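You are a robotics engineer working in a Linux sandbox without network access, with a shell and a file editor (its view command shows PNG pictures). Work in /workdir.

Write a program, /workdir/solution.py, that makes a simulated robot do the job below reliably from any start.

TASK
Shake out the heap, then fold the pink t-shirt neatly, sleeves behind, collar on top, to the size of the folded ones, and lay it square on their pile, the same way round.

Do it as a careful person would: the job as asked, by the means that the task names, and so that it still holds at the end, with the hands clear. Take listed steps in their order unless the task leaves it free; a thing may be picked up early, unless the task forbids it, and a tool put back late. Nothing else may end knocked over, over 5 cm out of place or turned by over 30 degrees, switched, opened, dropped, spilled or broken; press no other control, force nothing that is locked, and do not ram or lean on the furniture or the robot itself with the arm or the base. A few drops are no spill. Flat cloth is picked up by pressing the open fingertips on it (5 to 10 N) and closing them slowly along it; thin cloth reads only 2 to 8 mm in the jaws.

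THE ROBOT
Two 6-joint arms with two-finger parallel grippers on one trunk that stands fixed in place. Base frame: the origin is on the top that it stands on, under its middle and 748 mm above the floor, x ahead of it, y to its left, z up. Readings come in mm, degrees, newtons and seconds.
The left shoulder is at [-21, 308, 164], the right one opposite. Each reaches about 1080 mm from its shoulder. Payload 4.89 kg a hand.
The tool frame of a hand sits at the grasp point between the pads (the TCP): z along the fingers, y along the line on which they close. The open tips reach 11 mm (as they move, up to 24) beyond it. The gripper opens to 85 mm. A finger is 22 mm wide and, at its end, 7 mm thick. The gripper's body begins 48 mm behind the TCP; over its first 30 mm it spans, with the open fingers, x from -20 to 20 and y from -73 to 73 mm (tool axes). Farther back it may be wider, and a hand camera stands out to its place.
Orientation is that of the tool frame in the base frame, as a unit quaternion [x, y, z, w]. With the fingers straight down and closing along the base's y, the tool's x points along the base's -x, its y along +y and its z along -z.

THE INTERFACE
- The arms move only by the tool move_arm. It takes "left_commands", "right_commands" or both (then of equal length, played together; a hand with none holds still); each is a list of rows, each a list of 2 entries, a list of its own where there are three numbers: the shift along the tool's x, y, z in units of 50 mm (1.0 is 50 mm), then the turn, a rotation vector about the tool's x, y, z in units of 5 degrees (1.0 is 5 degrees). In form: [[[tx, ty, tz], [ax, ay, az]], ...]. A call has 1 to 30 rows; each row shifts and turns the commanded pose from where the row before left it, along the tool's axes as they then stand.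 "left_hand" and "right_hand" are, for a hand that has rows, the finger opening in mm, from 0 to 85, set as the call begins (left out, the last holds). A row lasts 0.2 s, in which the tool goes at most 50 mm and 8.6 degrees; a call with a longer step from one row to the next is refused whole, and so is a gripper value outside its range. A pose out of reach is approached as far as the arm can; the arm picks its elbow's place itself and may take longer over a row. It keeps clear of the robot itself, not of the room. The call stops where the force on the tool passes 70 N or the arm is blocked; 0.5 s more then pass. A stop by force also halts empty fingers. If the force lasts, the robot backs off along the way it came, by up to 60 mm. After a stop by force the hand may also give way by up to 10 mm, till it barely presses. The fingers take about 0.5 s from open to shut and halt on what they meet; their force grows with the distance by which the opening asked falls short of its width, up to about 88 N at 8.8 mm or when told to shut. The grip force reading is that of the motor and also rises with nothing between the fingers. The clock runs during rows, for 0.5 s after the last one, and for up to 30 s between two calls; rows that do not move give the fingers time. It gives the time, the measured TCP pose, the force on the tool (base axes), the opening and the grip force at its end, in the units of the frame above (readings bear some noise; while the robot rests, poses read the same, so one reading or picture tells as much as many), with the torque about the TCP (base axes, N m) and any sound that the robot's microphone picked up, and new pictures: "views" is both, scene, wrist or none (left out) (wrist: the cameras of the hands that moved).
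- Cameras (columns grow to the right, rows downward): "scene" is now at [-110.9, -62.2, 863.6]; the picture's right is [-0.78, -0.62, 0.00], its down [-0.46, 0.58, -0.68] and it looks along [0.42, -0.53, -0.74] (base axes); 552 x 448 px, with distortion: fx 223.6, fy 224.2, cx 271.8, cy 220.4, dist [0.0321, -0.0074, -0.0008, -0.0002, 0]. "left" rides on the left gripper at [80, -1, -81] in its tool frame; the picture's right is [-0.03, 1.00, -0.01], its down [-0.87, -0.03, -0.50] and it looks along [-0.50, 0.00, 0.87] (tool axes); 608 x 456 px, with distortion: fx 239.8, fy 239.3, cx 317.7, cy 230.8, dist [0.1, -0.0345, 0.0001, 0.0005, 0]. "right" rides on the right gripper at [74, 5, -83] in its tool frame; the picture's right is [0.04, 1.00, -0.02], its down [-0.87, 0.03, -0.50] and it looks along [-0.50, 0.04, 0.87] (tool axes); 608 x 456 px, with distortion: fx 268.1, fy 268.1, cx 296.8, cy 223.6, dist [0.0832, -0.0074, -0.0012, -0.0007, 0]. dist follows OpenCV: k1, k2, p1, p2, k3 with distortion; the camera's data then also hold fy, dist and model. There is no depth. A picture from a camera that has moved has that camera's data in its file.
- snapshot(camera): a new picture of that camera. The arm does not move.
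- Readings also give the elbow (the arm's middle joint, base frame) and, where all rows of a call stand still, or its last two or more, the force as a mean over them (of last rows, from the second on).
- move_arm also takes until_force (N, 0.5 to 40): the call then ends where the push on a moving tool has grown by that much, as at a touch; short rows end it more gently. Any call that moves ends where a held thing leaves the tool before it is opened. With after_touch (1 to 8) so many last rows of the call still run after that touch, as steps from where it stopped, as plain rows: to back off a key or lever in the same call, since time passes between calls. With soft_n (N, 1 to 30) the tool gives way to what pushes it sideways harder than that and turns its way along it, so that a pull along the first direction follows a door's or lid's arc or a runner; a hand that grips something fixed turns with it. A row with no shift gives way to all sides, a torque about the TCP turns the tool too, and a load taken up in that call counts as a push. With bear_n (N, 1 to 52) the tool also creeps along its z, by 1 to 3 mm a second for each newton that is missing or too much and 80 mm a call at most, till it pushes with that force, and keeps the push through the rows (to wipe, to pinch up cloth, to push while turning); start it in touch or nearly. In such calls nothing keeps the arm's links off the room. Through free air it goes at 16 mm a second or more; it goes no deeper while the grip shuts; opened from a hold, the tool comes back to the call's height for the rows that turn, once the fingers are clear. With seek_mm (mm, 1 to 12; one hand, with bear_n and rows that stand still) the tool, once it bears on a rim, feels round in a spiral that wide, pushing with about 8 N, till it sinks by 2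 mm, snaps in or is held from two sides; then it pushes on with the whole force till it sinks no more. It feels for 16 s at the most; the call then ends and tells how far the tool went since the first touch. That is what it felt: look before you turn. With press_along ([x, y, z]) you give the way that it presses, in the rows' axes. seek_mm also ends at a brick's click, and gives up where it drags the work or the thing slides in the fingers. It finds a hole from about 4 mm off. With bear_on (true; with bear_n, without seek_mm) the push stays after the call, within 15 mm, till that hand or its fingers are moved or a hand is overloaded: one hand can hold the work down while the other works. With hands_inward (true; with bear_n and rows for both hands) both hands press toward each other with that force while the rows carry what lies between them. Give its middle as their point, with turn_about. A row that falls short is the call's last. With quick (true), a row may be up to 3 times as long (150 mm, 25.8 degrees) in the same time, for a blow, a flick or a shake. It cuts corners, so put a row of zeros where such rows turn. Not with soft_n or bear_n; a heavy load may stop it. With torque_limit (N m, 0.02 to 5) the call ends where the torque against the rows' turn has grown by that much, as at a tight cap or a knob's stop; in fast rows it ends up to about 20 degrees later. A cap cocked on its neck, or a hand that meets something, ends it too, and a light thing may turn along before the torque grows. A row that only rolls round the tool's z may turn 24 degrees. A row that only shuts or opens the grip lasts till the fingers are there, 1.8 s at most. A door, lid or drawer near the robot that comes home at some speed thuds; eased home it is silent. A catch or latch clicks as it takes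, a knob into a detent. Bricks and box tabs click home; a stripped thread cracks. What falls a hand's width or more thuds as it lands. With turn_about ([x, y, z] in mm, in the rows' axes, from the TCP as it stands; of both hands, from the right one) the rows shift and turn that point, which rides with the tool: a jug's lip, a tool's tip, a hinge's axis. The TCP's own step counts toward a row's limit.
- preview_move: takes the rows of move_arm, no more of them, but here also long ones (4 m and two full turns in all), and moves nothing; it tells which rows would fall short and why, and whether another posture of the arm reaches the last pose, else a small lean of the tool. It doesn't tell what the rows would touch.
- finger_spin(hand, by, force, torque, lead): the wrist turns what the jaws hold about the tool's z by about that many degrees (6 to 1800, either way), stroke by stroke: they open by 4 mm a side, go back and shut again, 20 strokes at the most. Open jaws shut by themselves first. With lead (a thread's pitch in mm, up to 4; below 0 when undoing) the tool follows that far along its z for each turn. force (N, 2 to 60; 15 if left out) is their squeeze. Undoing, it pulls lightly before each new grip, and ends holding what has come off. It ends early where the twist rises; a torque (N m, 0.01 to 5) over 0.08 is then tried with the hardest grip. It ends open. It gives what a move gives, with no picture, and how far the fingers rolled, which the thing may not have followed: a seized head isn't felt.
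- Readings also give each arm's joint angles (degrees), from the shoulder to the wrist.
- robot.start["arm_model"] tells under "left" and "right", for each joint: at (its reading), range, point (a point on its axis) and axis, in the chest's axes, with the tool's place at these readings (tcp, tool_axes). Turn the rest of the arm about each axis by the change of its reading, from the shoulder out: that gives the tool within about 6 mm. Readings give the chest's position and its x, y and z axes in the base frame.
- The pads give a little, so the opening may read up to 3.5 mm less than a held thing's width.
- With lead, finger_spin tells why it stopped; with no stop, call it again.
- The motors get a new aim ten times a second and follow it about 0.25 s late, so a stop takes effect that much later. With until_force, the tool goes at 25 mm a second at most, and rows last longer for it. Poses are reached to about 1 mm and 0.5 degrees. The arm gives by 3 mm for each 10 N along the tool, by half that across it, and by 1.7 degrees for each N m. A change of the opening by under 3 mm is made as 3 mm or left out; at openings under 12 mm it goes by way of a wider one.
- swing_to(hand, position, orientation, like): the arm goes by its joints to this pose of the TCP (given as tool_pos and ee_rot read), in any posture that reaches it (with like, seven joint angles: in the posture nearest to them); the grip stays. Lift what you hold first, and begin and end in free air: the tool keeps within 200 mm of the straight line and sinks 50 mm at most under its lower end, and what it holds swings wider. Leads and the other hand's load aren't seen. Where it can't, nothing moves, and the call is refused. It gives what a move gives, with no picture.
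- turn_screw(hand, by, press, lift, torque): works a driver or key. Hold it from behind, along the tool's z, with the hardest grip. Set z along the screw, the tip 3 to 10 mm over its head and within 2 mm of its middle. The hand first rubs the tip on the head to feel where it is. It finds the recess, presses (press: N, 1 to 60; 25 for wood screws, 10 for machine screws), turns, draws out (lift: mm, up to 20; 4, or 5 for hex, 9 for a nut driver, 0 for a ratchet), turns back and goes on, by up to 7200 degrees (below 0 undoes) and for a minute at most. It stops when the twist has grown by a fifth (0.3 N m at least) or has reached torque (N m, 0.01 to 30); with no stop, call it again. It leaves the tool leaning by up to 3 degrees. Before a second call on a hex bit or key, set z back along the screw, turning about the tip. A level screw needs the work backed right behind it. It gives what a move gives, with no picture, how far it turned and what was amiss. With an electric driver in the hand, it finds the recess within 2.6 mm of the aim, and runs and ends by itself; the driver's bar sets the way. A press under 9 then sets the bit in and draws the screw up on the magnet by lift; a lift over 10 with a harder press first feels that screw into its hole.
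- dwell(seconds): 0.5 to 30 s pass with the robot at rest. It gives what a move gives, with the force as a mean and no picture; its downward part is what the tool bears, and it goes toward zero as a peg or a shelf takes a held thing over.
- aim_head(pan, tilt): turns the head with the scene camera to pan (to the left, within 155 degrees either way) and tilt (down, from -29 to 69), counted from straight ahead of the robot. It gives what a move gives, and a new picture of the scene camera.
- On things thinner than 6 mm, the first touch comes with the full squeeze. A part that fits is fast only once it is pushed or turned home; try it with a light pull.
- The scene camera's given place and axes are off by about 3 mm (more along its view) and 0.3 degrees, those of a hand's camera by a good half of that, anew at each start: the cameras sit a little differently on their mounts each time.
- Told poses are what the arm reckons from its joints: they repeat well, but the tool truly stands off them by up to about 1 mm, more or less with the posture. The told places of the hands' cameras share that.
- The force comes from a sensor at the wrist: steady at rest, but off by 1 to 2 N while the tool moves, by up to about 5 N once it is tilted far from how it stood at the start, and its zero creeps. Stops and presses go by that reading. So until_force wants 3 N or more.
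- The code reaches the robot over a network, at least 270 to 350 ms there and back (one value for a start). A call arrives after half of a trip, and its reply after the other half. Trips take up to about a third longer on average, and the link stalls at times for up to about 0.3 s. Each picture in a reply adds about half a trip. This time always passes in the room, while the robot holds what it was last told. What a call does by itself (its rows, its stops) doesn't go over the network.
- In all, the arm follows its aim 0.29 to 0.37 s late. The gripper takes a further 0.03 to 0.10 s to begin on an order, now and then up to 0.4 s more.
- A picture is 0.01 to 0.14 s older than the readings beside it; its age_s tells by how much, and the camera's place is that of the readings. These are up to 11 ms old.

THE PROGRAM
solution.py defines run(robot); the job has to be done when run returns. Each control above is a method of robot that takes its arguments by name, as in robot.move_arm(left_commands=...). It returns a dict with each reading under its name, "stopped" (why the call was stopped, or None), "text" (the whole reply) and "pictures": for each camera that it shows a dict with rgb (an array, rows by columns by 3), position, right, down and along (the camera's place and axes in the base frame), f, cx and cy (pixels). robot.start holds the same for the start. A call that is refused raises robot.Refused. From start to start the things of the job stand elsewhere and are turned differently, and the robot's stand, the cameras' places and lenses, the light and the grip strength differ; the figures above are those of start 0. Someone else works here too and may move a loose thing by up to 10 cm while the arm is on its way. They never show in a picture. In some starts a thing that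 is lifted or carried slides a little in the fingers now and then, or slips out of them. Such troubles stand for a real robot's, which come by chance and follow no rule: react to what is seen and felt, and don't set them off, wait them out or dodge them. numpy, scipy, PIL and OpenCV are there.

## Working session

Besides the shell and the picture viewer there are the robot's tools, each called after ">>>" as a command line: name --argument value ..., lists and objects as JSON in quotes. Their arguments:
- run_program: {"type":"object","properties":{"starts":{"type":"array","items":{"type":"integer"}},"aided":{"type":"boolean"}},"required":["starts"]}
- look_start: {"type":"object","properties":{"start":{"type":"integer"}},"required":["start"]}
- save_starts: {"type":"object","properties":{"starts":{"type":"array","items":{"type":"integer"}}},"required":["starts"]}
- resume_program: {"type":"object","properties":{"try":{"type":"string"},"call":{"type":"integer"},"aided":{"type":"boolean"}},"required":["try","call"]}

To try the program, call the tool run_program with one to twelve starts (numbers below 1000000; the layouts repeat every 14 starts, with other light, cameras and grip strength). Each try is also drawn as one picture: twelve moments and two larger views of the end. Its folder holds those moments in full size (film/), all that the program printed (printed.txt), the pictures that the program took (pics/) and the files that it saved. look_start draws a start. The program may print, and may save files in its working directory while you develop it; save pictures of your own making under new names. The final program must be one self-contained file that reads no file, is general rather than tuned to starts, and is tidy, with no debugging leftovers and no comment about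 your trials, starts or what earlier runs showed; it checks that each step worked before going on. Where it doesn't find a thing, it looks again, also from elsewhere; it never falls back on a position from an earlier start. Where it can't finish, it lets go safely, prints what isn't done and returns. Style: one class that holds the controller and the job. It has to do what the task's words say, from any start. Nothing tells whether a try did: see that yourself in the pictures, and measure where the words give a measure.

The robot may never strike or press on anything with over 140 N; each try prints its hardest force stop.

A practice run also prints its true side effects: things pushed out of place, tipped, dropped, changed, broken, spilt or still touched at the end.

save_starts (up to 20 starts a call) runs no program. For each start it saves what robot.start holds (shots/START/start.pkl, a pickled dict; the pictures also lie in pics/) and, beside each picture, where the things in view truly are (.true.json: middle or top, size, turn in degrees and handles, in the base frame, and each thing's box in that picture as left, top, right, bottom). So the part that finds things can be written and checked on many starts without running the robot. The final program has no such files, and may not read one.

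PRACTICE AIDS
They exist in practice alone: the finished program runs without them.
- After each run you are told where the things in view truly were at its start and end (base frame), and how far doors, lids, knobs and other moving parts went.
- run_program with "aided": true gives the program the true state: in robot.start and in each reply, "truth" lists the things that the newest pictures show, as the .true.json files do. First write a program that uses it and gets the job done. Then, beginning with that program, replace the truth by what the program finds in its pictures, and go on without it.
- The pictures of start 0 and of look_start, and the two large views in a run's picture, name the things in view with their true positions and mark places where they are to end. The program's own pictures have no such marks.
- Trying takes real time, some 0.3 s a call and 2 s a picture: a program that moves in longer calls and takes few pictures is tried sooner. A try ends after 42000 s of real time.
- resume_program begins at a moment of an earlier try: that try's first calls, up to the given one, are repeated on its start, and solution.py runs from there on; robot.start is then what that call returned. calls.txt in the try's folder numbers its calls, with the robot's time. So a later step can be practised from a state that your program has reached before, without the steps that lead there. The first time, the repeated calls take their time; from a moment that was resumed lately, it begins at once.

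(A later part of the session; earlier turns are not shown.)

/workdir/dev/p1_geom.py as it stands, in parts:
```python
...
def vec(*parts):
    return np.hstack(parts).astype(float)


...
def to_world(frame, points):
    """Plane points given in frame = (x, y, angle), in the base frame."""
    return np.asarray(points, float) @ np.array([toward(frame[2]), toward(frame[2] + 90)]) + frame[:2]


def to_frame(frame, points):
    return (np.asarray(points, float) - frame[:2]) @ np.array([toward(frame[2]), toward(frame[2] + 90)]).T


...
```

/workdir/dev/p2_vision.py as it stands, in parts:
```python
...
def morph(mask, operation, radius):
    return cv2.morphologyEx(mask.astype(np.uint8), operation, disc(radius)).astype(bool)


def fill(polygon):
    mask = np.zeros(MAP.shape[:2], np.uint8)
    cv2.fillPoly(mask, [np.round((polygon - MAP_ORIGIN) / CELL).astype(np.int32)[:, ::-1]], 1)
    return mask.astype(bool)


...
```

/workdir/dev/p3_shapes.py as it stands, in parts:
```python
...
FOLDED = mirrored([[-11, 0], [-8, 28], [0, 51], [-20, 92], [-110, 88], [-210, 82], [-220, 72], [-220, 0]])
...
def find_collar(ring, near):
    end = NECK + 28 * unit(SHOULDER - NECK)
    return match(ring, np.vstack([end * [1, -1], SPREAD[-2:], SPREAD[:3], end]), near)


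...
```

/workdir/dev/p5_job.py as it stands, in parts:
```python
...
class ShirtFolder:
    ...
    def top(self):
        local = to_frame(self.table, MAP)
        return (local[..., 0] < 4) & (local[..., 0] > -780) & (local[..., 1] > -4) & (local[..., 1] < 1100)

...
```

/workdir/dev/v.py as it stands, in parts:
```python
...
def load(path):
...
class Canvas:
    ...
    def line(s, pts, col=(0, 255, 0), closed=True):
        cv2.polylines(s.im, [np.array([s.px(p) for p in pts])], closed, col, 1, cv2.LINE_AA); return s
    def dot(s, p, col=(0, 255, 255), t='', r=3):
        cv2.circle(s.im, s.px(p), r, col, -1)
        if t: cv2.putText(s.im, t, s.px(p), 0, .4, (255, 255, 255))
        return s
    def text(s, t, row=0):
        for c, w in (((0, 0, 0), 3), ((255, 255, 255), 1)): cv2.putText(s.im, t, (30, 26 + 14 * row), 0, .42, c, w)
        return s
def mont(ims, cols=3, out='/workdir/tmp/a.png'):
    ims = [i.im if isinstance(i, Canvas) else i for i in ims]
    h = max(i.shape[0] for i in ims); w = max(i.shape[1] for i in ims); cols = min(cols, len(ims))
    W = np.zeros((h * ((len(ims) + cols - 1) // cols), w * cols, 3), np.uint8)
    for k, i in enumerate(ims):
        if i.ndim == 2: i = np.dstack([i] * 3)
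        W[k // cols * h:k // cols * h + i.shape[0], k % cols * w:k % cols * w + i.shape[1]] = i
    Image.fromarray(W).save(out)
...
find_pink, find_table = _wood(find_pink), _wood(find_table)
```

View /workdir/tmp/a.png

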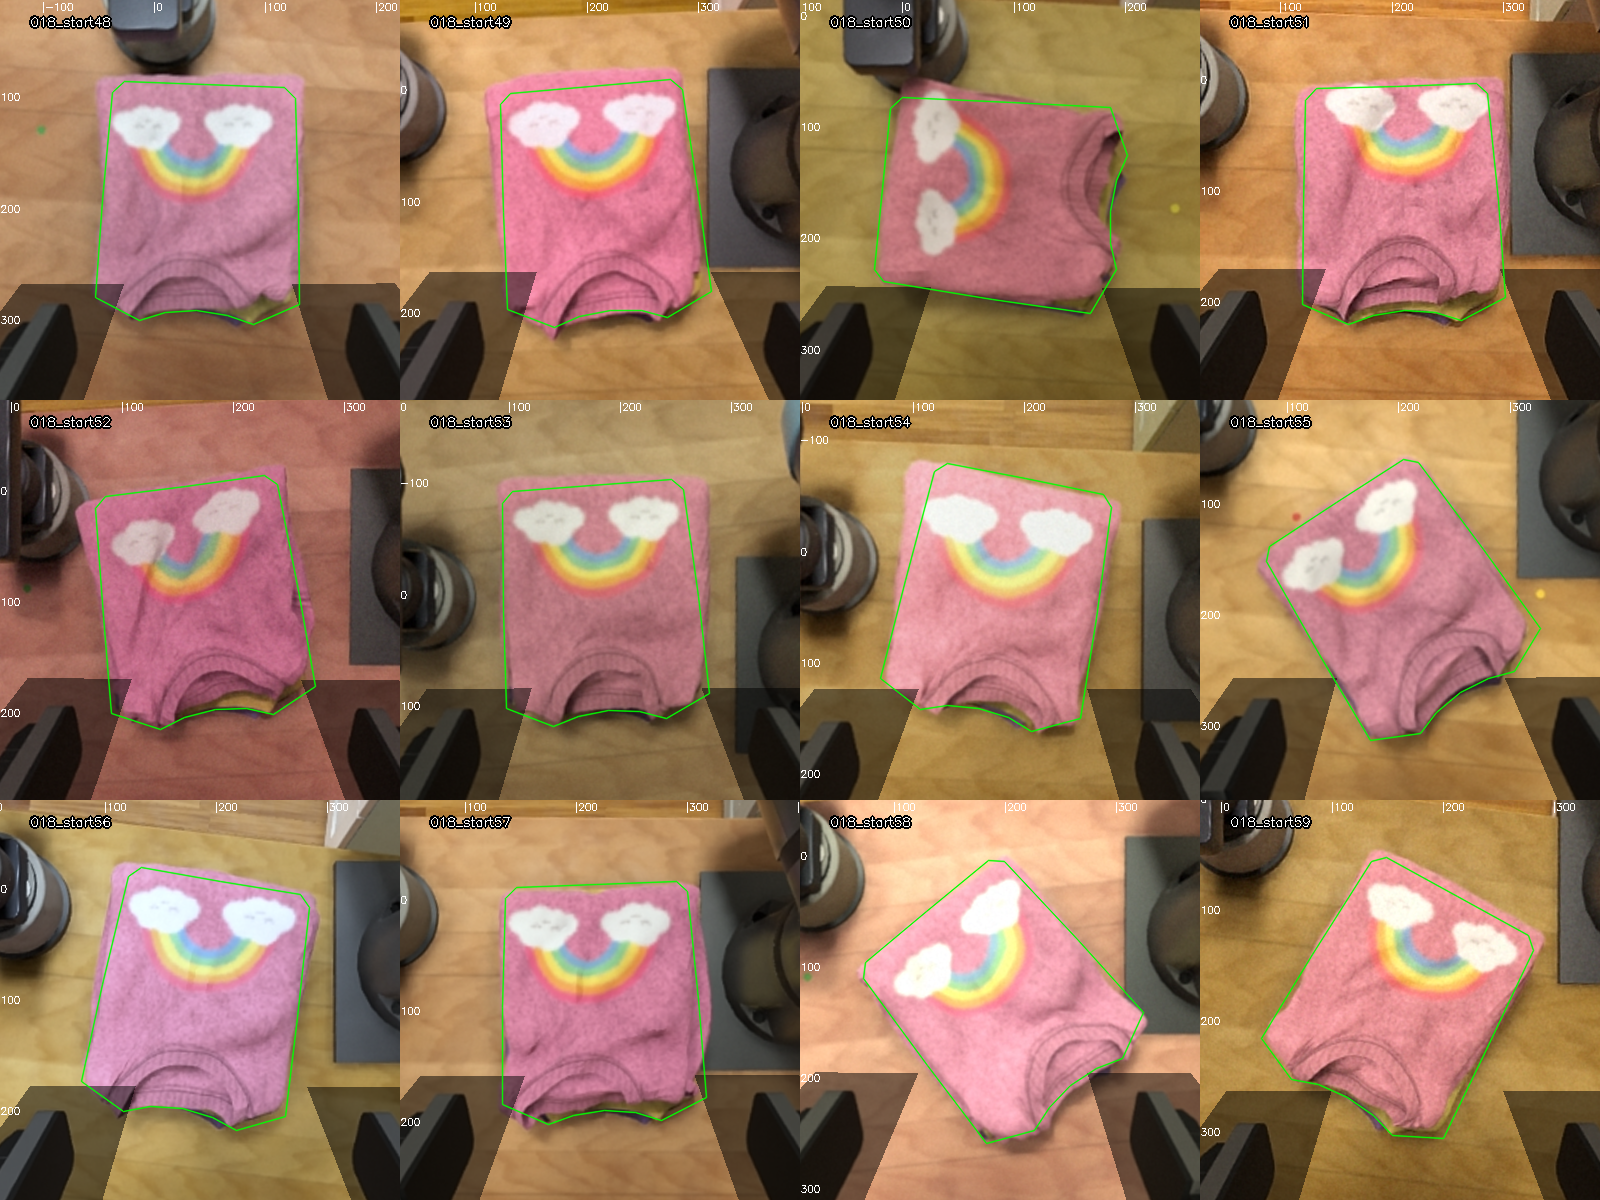

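```bash
cd /workdir/dev && ls ../runs/018_start54/*.pkl | tr '\n' ' ' | sed 's#../runs/018_start54/##g'; cat v.py; cat hm.py; cat fin.py
```

```text
n010_pile.pkl n010_view.pkl n011_look.pkl n013_hover.pkl n019_look.pkl n020_hover.pkl n030_look.pkl n031_hover.pkl n040_look.pkl n041_hover.pkl n050_look.pkl n051_hover.pkl n061_look.pkl n062_hover.pkl n068_look.pkl n069_hover.pkl n076_look.pkl n077_hover.pkl n084_look.pkl n087_pile.pkl n087_view.pkl n088_look.pkl n089_hover.pkl n103_final.pkl n103_view.pkl n107_view.pkl n108_hover.pkl n119_look.pkl n121_hover.pkl n128_look.pkl n130_hover.pkl n137_look.pkl n138_hover.pkl n147_look.pkl n148_hover.pkl n157_look.pkl n158_hover.pkl n169_look.pkl n170_hover.pkl n180_look.pkl n181_hover.pkl n187_look.pkl n188_hover.pkl n195_look.pkl n196_hover.pkl n203_look.pkl n206_pile.pkl n206_view.pkl n207_look.pkl n208_hover.pkl n222_final.pkl n222_view.pkl """offline helpers on top of the solution's parts"""
import json, glob, time, pickle, sys, os
from PIL import Image
for _f in sorted(glob.glob('/workdir/dev/p[0-9]_*.py')):
    exec(compile(open(_f).read(), _f, 'exec'))
np.set_printoptions(precision=1, suppress=True, linewidth=170)
def load(path):
    path = path.replace('.png', '')
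    if not path.startswith('/'): path = '/workdir/runs/' + path
    rd = lambda f: {k: (np.array(v) if isinstance(v, list) else v) for k, v in json.load(open(f)).items()}
    d = rd(path + '.json'); d['rgb'] = np.array(Image.open(path + '.png').convert('RGB'))
    h = path.split('_')[-1]
    d0 = rd(os.path.dirname(path) + f'/000_{h}.json')
    C = lambda q: np.array([q['right'], q['down'], q['along']]).T
    d['axes'] = C(d) @ C(d0).T @ np.diag([-1., 1, -1])
    d['tcp'] = d['position'] - d['axes'] @ vec(77, 0, -82)
    d['tool'] = d['tcp'], d['axes']
    return d
_project = project
def project(p, q):
    if 'tool' not in p: p['tool'] = p['tcp'], p['axes']
    return _project(p, q)
def rgbmap(p, z):
    u, v, s = project(p, np.dstack([MAP, np.full(MAP.shape[:2], z)]))
    im = cv2.remap(p['rgb'], u, v, cv2.INTER_CUBIC); im[~s] //= 2
    return im
class Canvas:
    def __init__(s, p, z, x=(-150, 800), y=(-750, 750), mm=2.0, grid=100):
        s.x, s.y, s.mm = x, y, mm
        X, Y = np.meshgrid(np.arange(*x, mm), np.arange(*y, mm), indexing='ij')
        s.im = None
        for q in (p if isinstance(p, list) else [p]):
            u, v, sh = project(q, np.stack([X, Y, np.full_like(X, z)], -1))
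            im = cv2.remap(q['rgb'], u, v, cv2.INTER_CUBIC)
            d = np.hypot(X - q['position'][0], Y - q['position'][1]) + 1e4 * ~sh
            im[~sh] //= 2
            if s.im is None: s.im, best = im, d
            else: s.im[d < best] = im[d < best]; best = np.minimum(d, best)
        for a in range(-1000, 1000, grid):
            cv2.putText(s.im, str(a), (0, s.px((a, 0))[1] + 3), 0, .33, (255, 255, 255)); cv2.putText(s.im, '|' + str(a), (s.px((0, a))[0], 10), 0, .33, (255, 255, 255))
    def px(s, p): return int(round((p[1] - s.y[0]) / s.mm)), int(round((p[0] - s.x[0]) / s.mm))
    def line(s, pts, col=(0, 255, 0), closed=True):
        cv2.polylines(s.im, [np.array([s.px(p) for p in pts])], closed, col, 1, cv2.LINE_AA); return s
    def dot(s, p, col=(0, 255, 255), t='', r=3):
        cv2.circle(s.im, s.px(p), r, col, -1)
        if t: cv2.putText(s.im, t, s.px(p), 0, .4, (255, 255, 255))
        return s
    def text(s, t, row=0):
        for c, w in (((0, 0, 0), 3), ((255, 255, 255), 1)): cv2.putText(s.im, t, (30, 26 + 14 * row), 0, .42, c, w)
        return s
def mont(ims, cols=3, out='/workdir/tmp/a.png'):
    ims = [i.im if isinstance(i, Canvas) else i for i in ims]
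    h = max(i.shape[0] for i in ims); w = max(i.shape[1] for i in ims); cols = min(cols, len(ims))
    W = np.zeros((h * ((len(ims) + cols - 1) // cols), w * cols, 3), np.uint8)
    for k, i in enumerate(ims):
        if i.ndim == 2: i = np.dstack([i] * 3)
        W[k // cols * h:k // cols * h + i.shape[0], k % cols * w:k % cols * w + i.shape[1]] = i
    Image.fromarray(W).save(out)
def note(run, name):
    return pickle.load(open(sorted(glob.glob(f'/workdir/runs/{run}/n*{name}*.pkl'))[0], 'rb'))
def truths(run):
    import re
    out = {}; n = 0
    for l in open(f'/workdir/runs/{run}/log.txt'):
        m = re.match(r'\[(\d+) t=', l)
        if m: n = int(m.group(1))
        m = re.match(r'\s+T c (\[.*?\]) own (\[.*\]) neck (\[.*?\]) open', l)
        if m: out[n] = [np.array(eval(g)) for g in m.groups()]
    return out

def _wood(fn):
    def g(pics, z, *a):
        for p in pics:
            if 'wood' not in p: p['wood'] = wood_colour(p, -4)
        return fn(pics, z, *a)
    return g
find_pink, find_table = _wood(find_pink), _wood(find_table)
"""hm.py glob: stereo height maps of the pile's top at the end (first: the yellow one)"""
from v import *
def hmap(d,z0,z1,frame=None,xs=(-235,20),ys=(-120,120),mm=1.0,win=7):
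    f=d['state']['pile']['frame'] if frame is None else frame
    G=to_world(f,np.stack(np.meshgrid(np.arange(*xs,mm),np.arange(*ys,mm),indexing='ij'),-1)); zs=np.arange(z0,z1,1.5); C=[]
    gs=[np.log(p['rgb'].astype(np.float32).mean(2)+8) for p in d['pics']]
    for z in zs:
        w=[]
        for p,g in zip(d['pics'],gs):
            u,v,s=project(p,np.dstack([G,np.full(G.shape[:2],z+d['state']['floor'])])); a=cv2.remap(g,u,v,cv2.INTER_CUBIC)
            a=cv2.GaussianBlur(a,(0,0),1.0)-cv2.GaussianBlur(a,(0,0),5); w.append(a/np.sqrt(cv2.GaussianBlur(a*a,(0,0),4)+1e-5))
        C.append(cv2.GaussianBlur(w[0]*w[1],(0,0),win))
    H=zs[np.argmax(ndimage.gaussian_filter1d(np.array(C),1,axis=0),0)]
    u,v,s=project(d['pics'][0],np.dstack([G,H+d['state']['floor']]))
    return H,cv2.remap(d['pics'][0]['rgb'],u,v,cv2.INTER_CUBIC)
def paint(H,rgb,base,name):
    im=cv2.applyColorMap(np.clip((H-base)/45*255,0,255).astype(np.uint8),cv2.COLORMAP_TURBO)[...,::-1]
    im=np.clip(im*(0.4+0.6*rgb.mean(2,keepdims=True)/np.median(rgb.mean(2))),0,255).astype(np.uint8).copy(); cv2.putText(im,name,(3,12),0,.4,(255,255,255)); return im
if __name__=='__main__':
  ims=[]
  for r in sorted(glob.glob(f'/workdir/runs/{sys.argv[1]}')):
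    fs=sorted(glob.glob(r+'/n*view.pkl'))
    if len(fs)<3: continue
    for f,base in ([(fs[0],18)] if not ims else [])+[(fs[-1],37)]:
        H,rgb=hmap(pickle.load(open(f,'rb')),base-5,base+50); h=H[35:200,50:190]-base
        print(r[-7:],base,'pct5/50/95',np.percentile(h,[5,50,95]),'sd',h.std().round(1)); ims.append(paint(H,rgb,base,r[-7:]))
  mont(ims,6)
"""fin.py glob: packet before the carry and the end state in the pile's frame"""
from v import *
import re
for r in sorted(glob.glob(f'/workdir/runs/{sys.argv[1]}')):
    L=open(r+'/log.txt').read(); name=r.split('/')[-1]
    p=re.findall(r"NOTE (\d+) packet (.*)",L); s=re.findall(r"NOTE (\d+) strip (.*)",L)
    if not p: continue
    b=int(p[-1][0]); q=eval(p[-1][1]); f=np.array(q['frame'],float); T=truths(name); a=int(s[-1][0]); fs=np.array(eval(s[-1][1])['frame'],float)
    PP=re.search(r"LAYOUT \d+ (.*)",L); PP=eval(PP.group(1)) if PP else {}
    d=pickle.load(open(sorted(glob.glob(r+'/n*view.pkl'))[-1],'rb')); st=d['state']; pl=st['pile']
    c=find_pink(d['pics'],pl['z']+float(os.environ.get('DZ',22)),morph(fill(to_world(pl['frame'],FOLDED)),cv2.MORPH_DILATE,120))
    if c is None: continue
    lo=to_frame(pl['frame'],c['outline']); I=lambda v:np.round(v).astype(int).tolist()
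    t=[t for t in d['truth'] or [] if 'pink' in t['name']]
    out=[name[-3:],[PP.get(k) for k in ('hbite','cjaw','carry','clayers','over','tilt')],'L',round(q['length'])]
    if t:
        t=t[0]; out+=['striphem',I(to_frame(fs,T[a][1][:2,:2])[:,0]),'hem',I(to_frame(f,T[b][1][:2,:2])[:,0]-q['length']),'neck',I(to_frame(f,T[b][2][:2])-[q['length'],0]),'| END hem',I(to_frame(pl['frame'],np.array(t['own_corners'])[:2,:2])[:,0]),'neck',I(to_frame(pl['frame'],t['neck'][:2])),'top',round(t['top_z']-st['floor'])]
    print(*out,'x',I([lo[:,0].min(),lo[:,0].max()]),'y',I([lo[:,1].min(),lo[:,1].max()]),'pile',I(pl['size']*FOLDED_SIZE))
```

View /workdir/runs/018_start52/film.png

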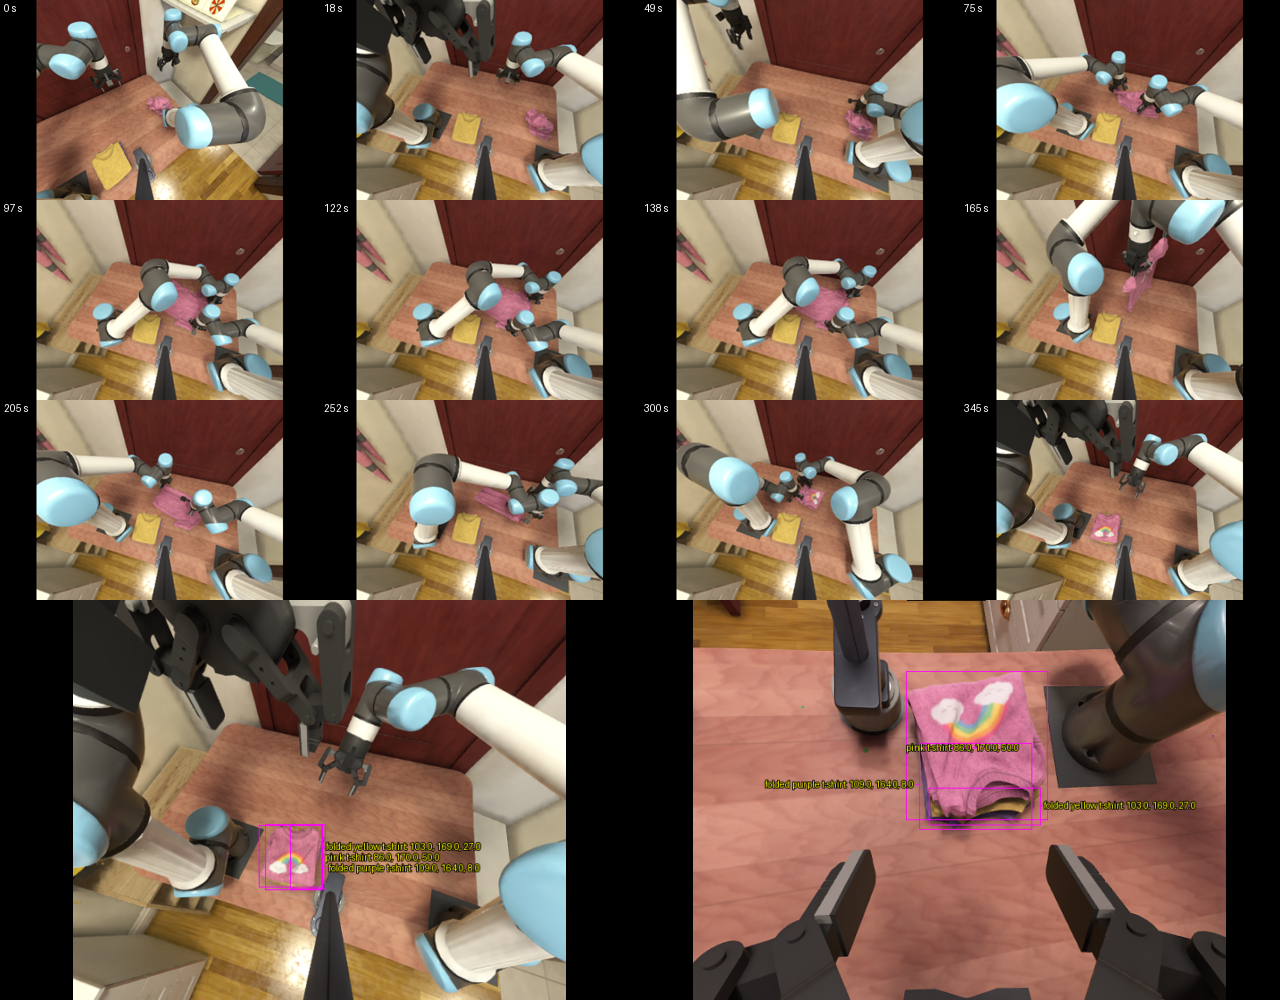

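```bash
cd /workdir/dev && python3 hm.py '018_*' && cp ../tmp/a.png ../tmp/b.png && python3 - <<'E'
from v import *
ims=[]
for r,k in (('018_start54',0),('018_start55',0),('018_start52',0),('018_start57',0)):
    d=pickle.load(open(sorted(glob.glob(f'/workdir/runs/{r}/n*final.pkl'))[k].replace('final','view'),'rb')); s=d['state']; p=s['pile']; m=to_world(p['frame'],[-110,0])
    for q in d['pics']:
        c=Canvas(q,s['floor']+50,x=(m[0]-170,m[0]+170),y=(m[1]-170,m[1]+170),mm=0.85); c.line(to_world(p['frame'],FOLDED*p['size'])); c.text(r); ims.append(c)
mont(ims,4)
E
```

```text
start48 18 pct5/50/95 [ 8.5 13.  17.5] sd 2.5
start48 37 pct5/50/95 [17.5 29.5 37. ] sd 5.8
start49 37 pct5/50/95 [22.  32.5 40. ] sd 5.9
start50 37 pct5/50/95 [19.  29.5 40. ] sd 7.0
start51 37 pct5/50/95 [22.  29.5 40. ] sd 5.0
start52 37 pct5/50/95 [16.  23.5 40. ] sd 7.5
start53 37 pct5/50/95 [19.  26.5 34. ] sd 5.7
start54 37 pct5/50/95 [13.  32.5 40. ] sd 8.5
start55 37 pct5/50/95 [14.5 28.  38.5] sd 8.1
start56 37 pct5/50/95 [20.5 32.5 38.5] sd 5.5
start57 37 pct5/50/95 [23.5 29.5 35.5] sd 4.2
start58 37 pct5/50/95 [17.5 26.5 35.5] sd 6.0
start59 37 pct5/50/95 [22.  29.5 35.5] sd 5.7
```

View /workdir/tmp/a.png

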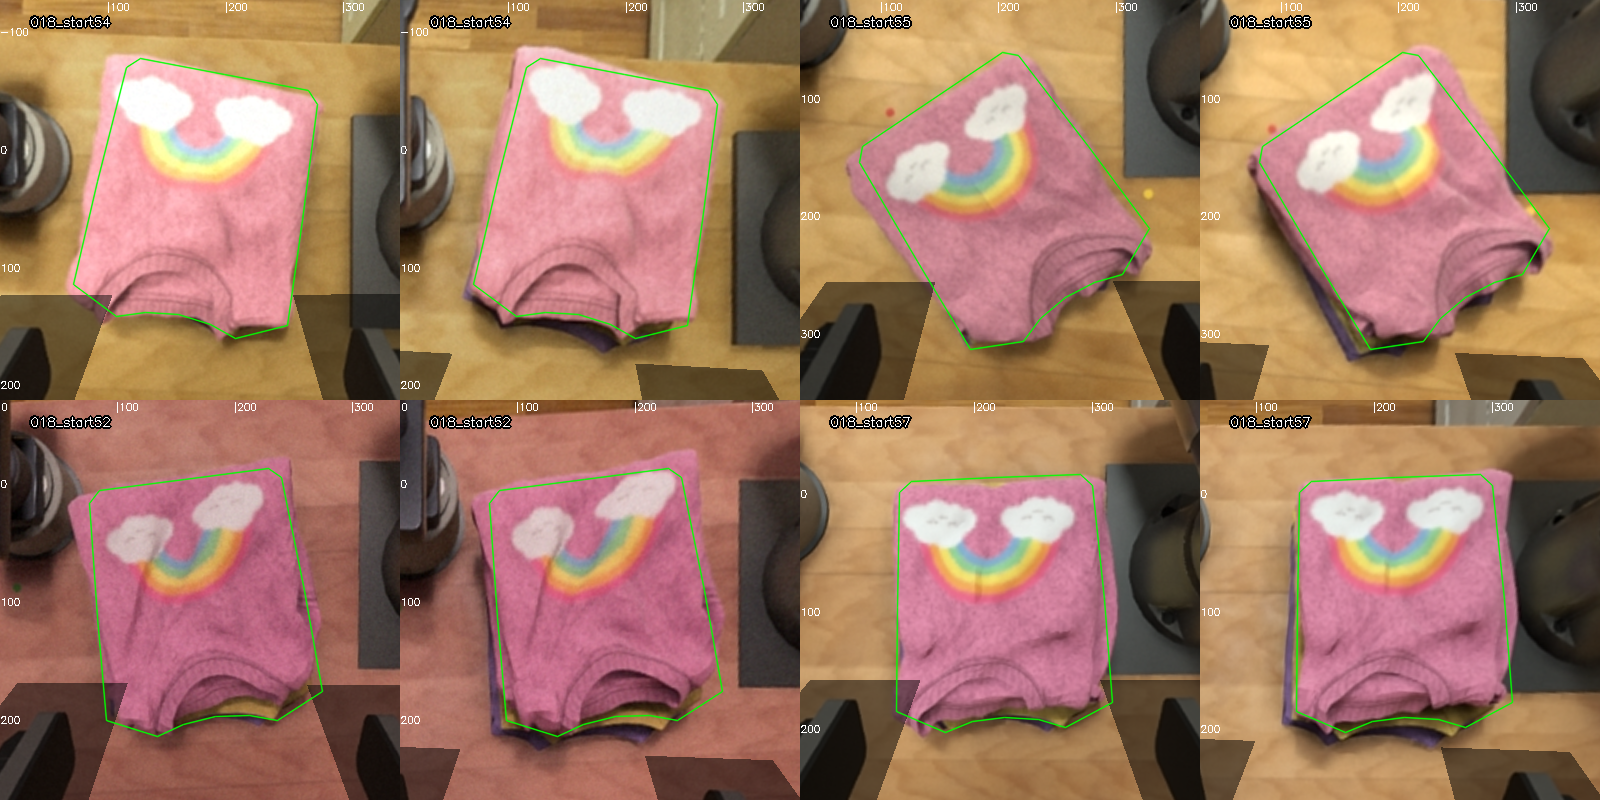

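View /workdir/tmp/b.png

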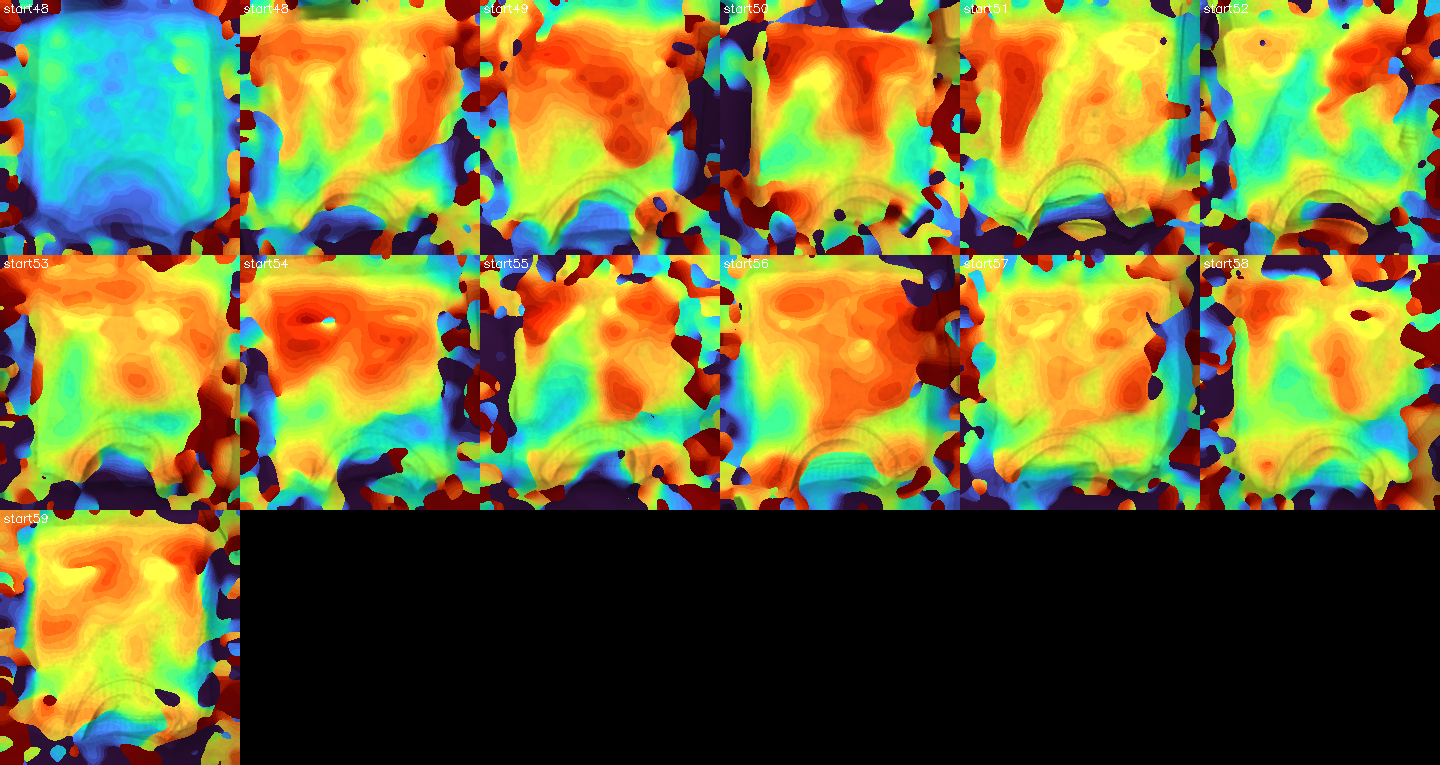

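```bash
cd /workdir/dev && python3 fin.py '016_*' | sed 's/striphem.*| //' ; python3 fin.py '017_*' | sed 's/striphem.*| //'; python3 - <<'E'
from v import *
d=pickle.load(open(sorted(glob.glob('/workdir/runs/017_start42/n*view.pkl'))[-1],'rb'))
for t in d['truth']: print(t)
print(d['state']['floor'])
E
grep -h " T c" ../runs/017_start42/log.txt | awk '{print $(NF-2),$NF}' | tr '\n' ';'
```

```text
t20 [36, 56, 50, 16, 15, 25] L 217 END hem [-29, -58] neck [-13, 12] top 82 x [-228, -2] y [-89, 103] pile [213, 175]
t21 [36, 56, 50, 12, 5, 10] L 215 END hem [-25, -37] neck [-14, -3] top 73 x [-219, -1] y [-105, 92] pile [211, 174]
t23 [42, 64, 58, 18, 5, 10] L 205 END hem [-18, -16] neck [-9, -12] top 75 x [-217, -2] y [-92, 98] pile [212, 176]
t24 [36, 56, 50, 12, -5, 25] L 212 END hem [-15, -13] neck [-7, -13] top 80 x [-214, 5] y [-102, 89] pile [214, 176]
t25 [36, 56, 50, 16, 5, 10] L 216 END hem [-23, -38] neck [-10, -4] top 70 x [-218, 0] y [-107, 90] pile [215, 178]
t26 [42, 56, 50, 12, 5, 25] L 205 END hem [-23, -39] neck [-23, -1] top 77 x [-220, -3] y [-97, 91] pile [219, 176]
t27 [36, 56, 50, 20, -5, 25] L 203 END hem [-12, -37] neck [-7, 6] top 81 x [-215, 9] y [-92, 91] pile [210, 173]
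t29 [36, 56, 50, 12, 5, 25] L 209 END hem [-21, -25] neck [-12, -3] top 75 x [-215, 10] y [-101, 87] pile [213, 174]
t30 [36, 56, 50, 16, 5, 25] L 209 END hem [-11, -17] neck [-8, -1] top 81 x [-209, 7] y [-92, 92] pile [213, 176]
t31 [36, 56, 50, 16, 5, 25] L 212 END hem [-33, -35] neck [-15, 3] top 74 x [-220, 7] y [-95, 103] pile [216, 178]
t33 [36, 64, 58, 15, 5, 25] L 210 END hem [-16, -29] neck [-11, 5] top 79 x [-212, 6] y [-94, 97] pile [214, 177]
t34 [36, 64, 58, 16, 0, 25] L 211 END hem [-29, -14] neck [-2, -28] top 78 x [-216, 15] y [-102, 88] pile [216, 175]
t35 [36, 70, 64, 16, 0, 25] L 212 END hem [-18, -15] neck [-14, 9] top 81 x [-213, 17] y [-102, 94] pile [214, 177]
t36 [36, 64, 58, 16, 0, 25] L 207 END hem [-18, -30] neck [-10, 0] top 76 x [-223, 3] y [-98, 99] pile [215, 177]
t37 [36, 64, 58, 16, 0, 25] L 211 END hem [-21, -17] neck [-13, -14] top 74 x [-218, 7] y [-96, 100] pile [214, 176]
t38 [36, 64, 58, 16, 0, 25] L 208 END hem [-20, -21] neck [-6, 3] top 77 x [-218, 10] y [-105, 95] pile [215, 176]
t42 [36, 64, 58, 16, 0, 25] L 192 END hem [-20, -23] neck [-1, 4] top 84 x [-212, 14] y [-90, 98] pile [212, 175]
t43 [36, 64, 58, 16, 0, 25] L 212 END hem [-21, -26] neck [-26, 2] top 79 x [-221, 2] y [-98, 93] pile [214, 177]
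t47 [36, 64, 58, 16, 0, 25] L 204 END hem [-16, -19] neck [-38, 2] top 84 x [-214, -3] y [-93, 103] pile [214, 176]
{'name': 'pink t-shirt', 'centre': [101.0, 191.0, 46.0], 'corners': [[19.0, 296.0, 44.0], [-1.0, 119.0, 45.0], [208.0, 113.0, 62.0], [209.0, 253.0, 62.0]], 'top_z': 77.0, 'own_corners': [[194.0, 197.0, 40.0], [183.0, 149.0, 44.0], [138.0, 241.0, 45.0], [92.0, 184.0, 44.0]], 'lies_open': 0.26, 'neck': [209.0, 173.0, 34.0]}
{'name': 'folded yellow t-shirt', 'centre': [103.0, 186.0, 20.0], 'corners': [[3.0, 274.0, 22.0], [-23.0, 137.0, 23.0], [173.0, 78.0, 12.0], [207.0, 260.0, 11.0]], 'top_z': 32.0}
{'name': 'folded purple t-shirt', 'centre': [108.0, 179.0, 1.0], 'corners': [[13.0, 272.0, 4.0], [-20.0, 136.0, 4.0], [172.0, 68.0, 8.0], [215.0, 249.0, -8.0]], 'top_z': 12.0}
-6.999540006439915
0.2 103.0;0.2 103.0;0.2 103.0;0.2 103.0;0.2 103.0;0.2 103.0;0.2 103.0;0.2 103.0;0.2 103.0;0.2 103.0;0.2 103.0;0.2 103.0;0.2 103.0;0.2 103.0;0.2 103.0;0.2 103.0;0.21 103.0;0.43 57.0;0.43 56.0;0.43 56.0;0.43 56.0;0.43 56.0;0.43 56.0;0.43 55.0;0.15 493.0;0.15 498.0;0.15 500.0;0.82 39.0;0.89 22.0;0.89 22.0;0.89 22.0;0.89 22.0;0.89 22.0;0.89 22.0;0.9 22.0;0.2 454.0;0.18 459.0;0.18 459.0;0.94 23.0;0.95 14.0;0.95 14.0;0.95 14.0;0.95 12.0;0.95 11.0;0.95 11.0;0.93 14.0;0.2 457.0;0.18 462.0;0.18 462.0;0.94 23.0;0.95 16.0;0.95 16.0;0.95 16.0;0.95 16.0;0.95 16.0;0.95 16.0;0.95 18.0;0.71 27.0;0.71 27.0;0.71 27.0;0.71 27.0;0.71 27.0;0.71 27.0;0.71 27.0;0.7 27.0;0.49 31.0;0.5 30.0;0.5 30.0;0.5 30.0;0.5 22.0;0.5 22.0;0.47 23.0;0.24 36.0;0.24 48.0;0.24 48.0;0.24 48.0;0.24 48.0;0.24 48.0;0.24 48.0;0.24 48.0;0.24 48.0;0.24 48.0;0.24 48.0;0.21 65.0;0.1 319.0;0.1 311.0;0.16 199.0;0.23 99.0;0.26 77.0;0.26 77.0;0.26 77.0;0.26 77.0;0.26 77.0;
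```

```bash
cd /workdir/dev && cat lk.py co.py; MM=1.6 COLS=5 python3 lk.py 018_start54:60-90 018_start55:48-85 018_start52:48-80 018_start57:60-95
```

```text
"""lk.py run[:first-last]...: the looks of runs with the next pinch"""
from v import *
import re
ims=[]; mm=float(os.environ.get('MM',2.6))
for a in sys.argv[1:]:
  a,_,rng=a.partition(':'); lo,hi=map(int,(rng or '0-999').split('-'))
  for r in sorted(glob.glob(f'/workdir/runs/{a}')):
    hov={int(os.path.basename(f)[1:4]):f for f in glob.glob(r+'/n*hover.pkl')}
    for f in sorted(glob.glob(r+'/n*look.pkl')):
        n=int(os.path.basename(f)[1:4])
        if not lo<=n<=hi: continue
        d=pickle.load(open(f,'rb')); s=d['state']; cl=d['kw']['cloth']
        m=(cl['outline'].max(0)+cl['outline'].min(0))/2 if cl else vec(400,0); w=130*mm
        c=Canvas(d['pics'],s['floor']+4,x=(m[0]-w,m[0]+w),y=(m[1]-w,m[1]+w),mm=mm,grid=200)
        if cl and not os.environ.get('NOLINE'): c.line(cl['outline'])
        for t in d['truth'] or []:
            if 'pink' in t['name']:
                for i,q in enumerate(t.get('own_corners',[])): c.dot(q,(255,255,0),str(i),2)
        for k in (n+1,n+2):
            if k in hov:
                for p in pickle.load(open(hov[k],'rb'))['kw']['paths'].values(): c.line(to_world(vec(p[1][:2],p[1][3]),[[0,-20],[0,20]]),(0,255,255))
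        c.text(r.split('_start')[-1]+f':{n}'); ims.append(c)
mont(ims,int(os.environ.get('COLS',6)))
"""co.py glob: the true neck against the outline at each stage"""
from v import *
import re
inf=np.inf
for r in sorted(glob.glob(f'/workdir/runs/{sys.argv[1]}')):
    L=open(r+'/log.txt').read(); name=r.split('/')[-1]; T=truths(name)
    p=re.findall(r"NOTE (\d+) packet (.*)",L)
    if not p: continue
    b=int(p[0][0]); a,q=[(int(n),eval(d)) for n,d in re.findall(r"NOTE (\d+) flat (.*)",L) if int(n)<b][-1]
    f=np.array(q['frame'],float); out=[name[-7:]]; last=None
    for x in sorted(glob.glob(r+'/n*look.pkl')):
        n=int(os.path.basename(x)[1:4])
        if not a<=n<b: continue
        d=pickle.load(open(x,'rb')); ring=d['kw']['cloth']['outline']; nk=T[n][2][:2]
        if last is not None and np.linalg.norm(T[n][0]-last)<3: continue
        last=T[n][0]
        lo=to_frame(vec(nk,f[2]),ring)
        if n==a: out.append(f"vis {to_frame(f,nk).round()}")
        elif np.ptp(lo[:,0])>300:
            m,c=find_collar(lo,vec(10,0,0)); s=sides_at(lo,[-45,-200,-390]); out.append(f"| {s[0].round()} {s[1].round() if s[1][1]>-120 else ''} c{m:.1f} {c[1] if c is not None else 99:.0f}")
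        else: out.append(f"| pk {sides_at(hull(lo),[45,170]).round().ravel()}")
    print(re.sub(r'\. *',' ',' '.join(out)).replace(' ]',']'))
```

View /workdir/tmp/a.png

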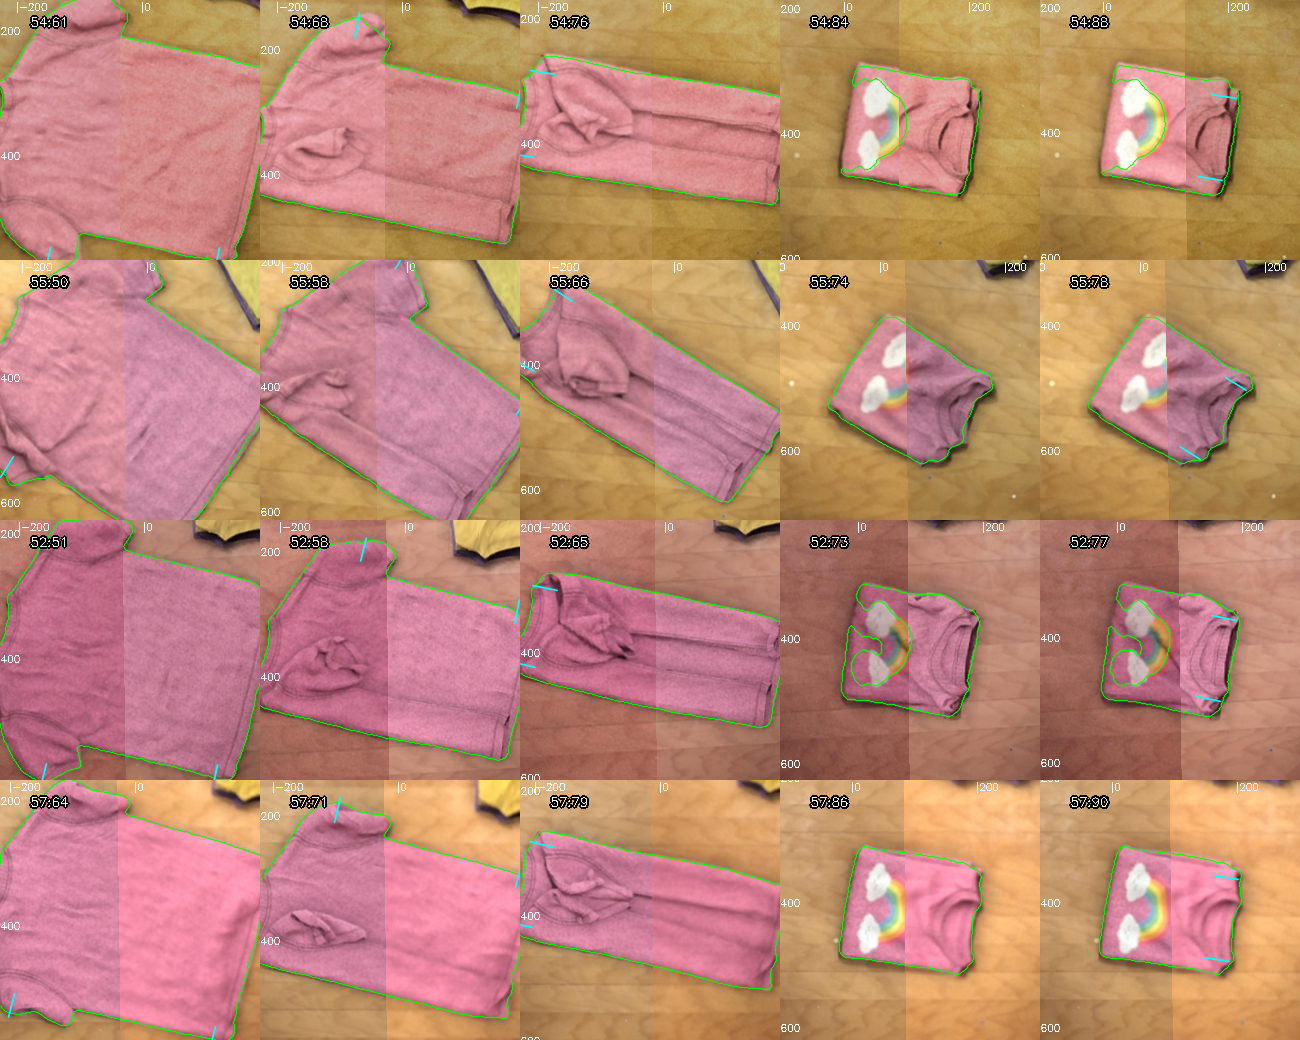

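```bash
cd /workdir/dev && python3 - <<'E'
from v import *
ims=[]
for f in sorted(glob.glob(f'/workdir/runs/018*/n*final.pkl')):
    d=pickle.load(open(f.replace('final','view'),'rb')); s=d['state']; p=s['pile']; m=to_world(p['frame'],[-110,0])
    cl=find_pink(d['pics'],p['z']+22,morph(fill(to_world(p['frame'],FOLDED*p['size'])),cv2.MORPH_DILATE,60))
    lo=to_frame(p['frame'],cl['outline']); top=vec(lo[:,0].max(),(lo[:,1].max()+lo[:,1].min())/2,0); mis,col=find_collar(lo,top)
    c=Canvas(d['pics'][0],p['z']+22,x=(m[0]-160,m[0]+160),y=(m[1]-160,m[1]+160),mm=1.1); c.line(cl['outline']); c.text(f[22:33]+f' {mis:.1f} {col[1]-top[1]:.0f} {col[2]:.0f}'); c.dot(to_world(p['frame'],col[:2])); ims.append(c)
mont(ims,5)
E
```

```text
(no output)
```

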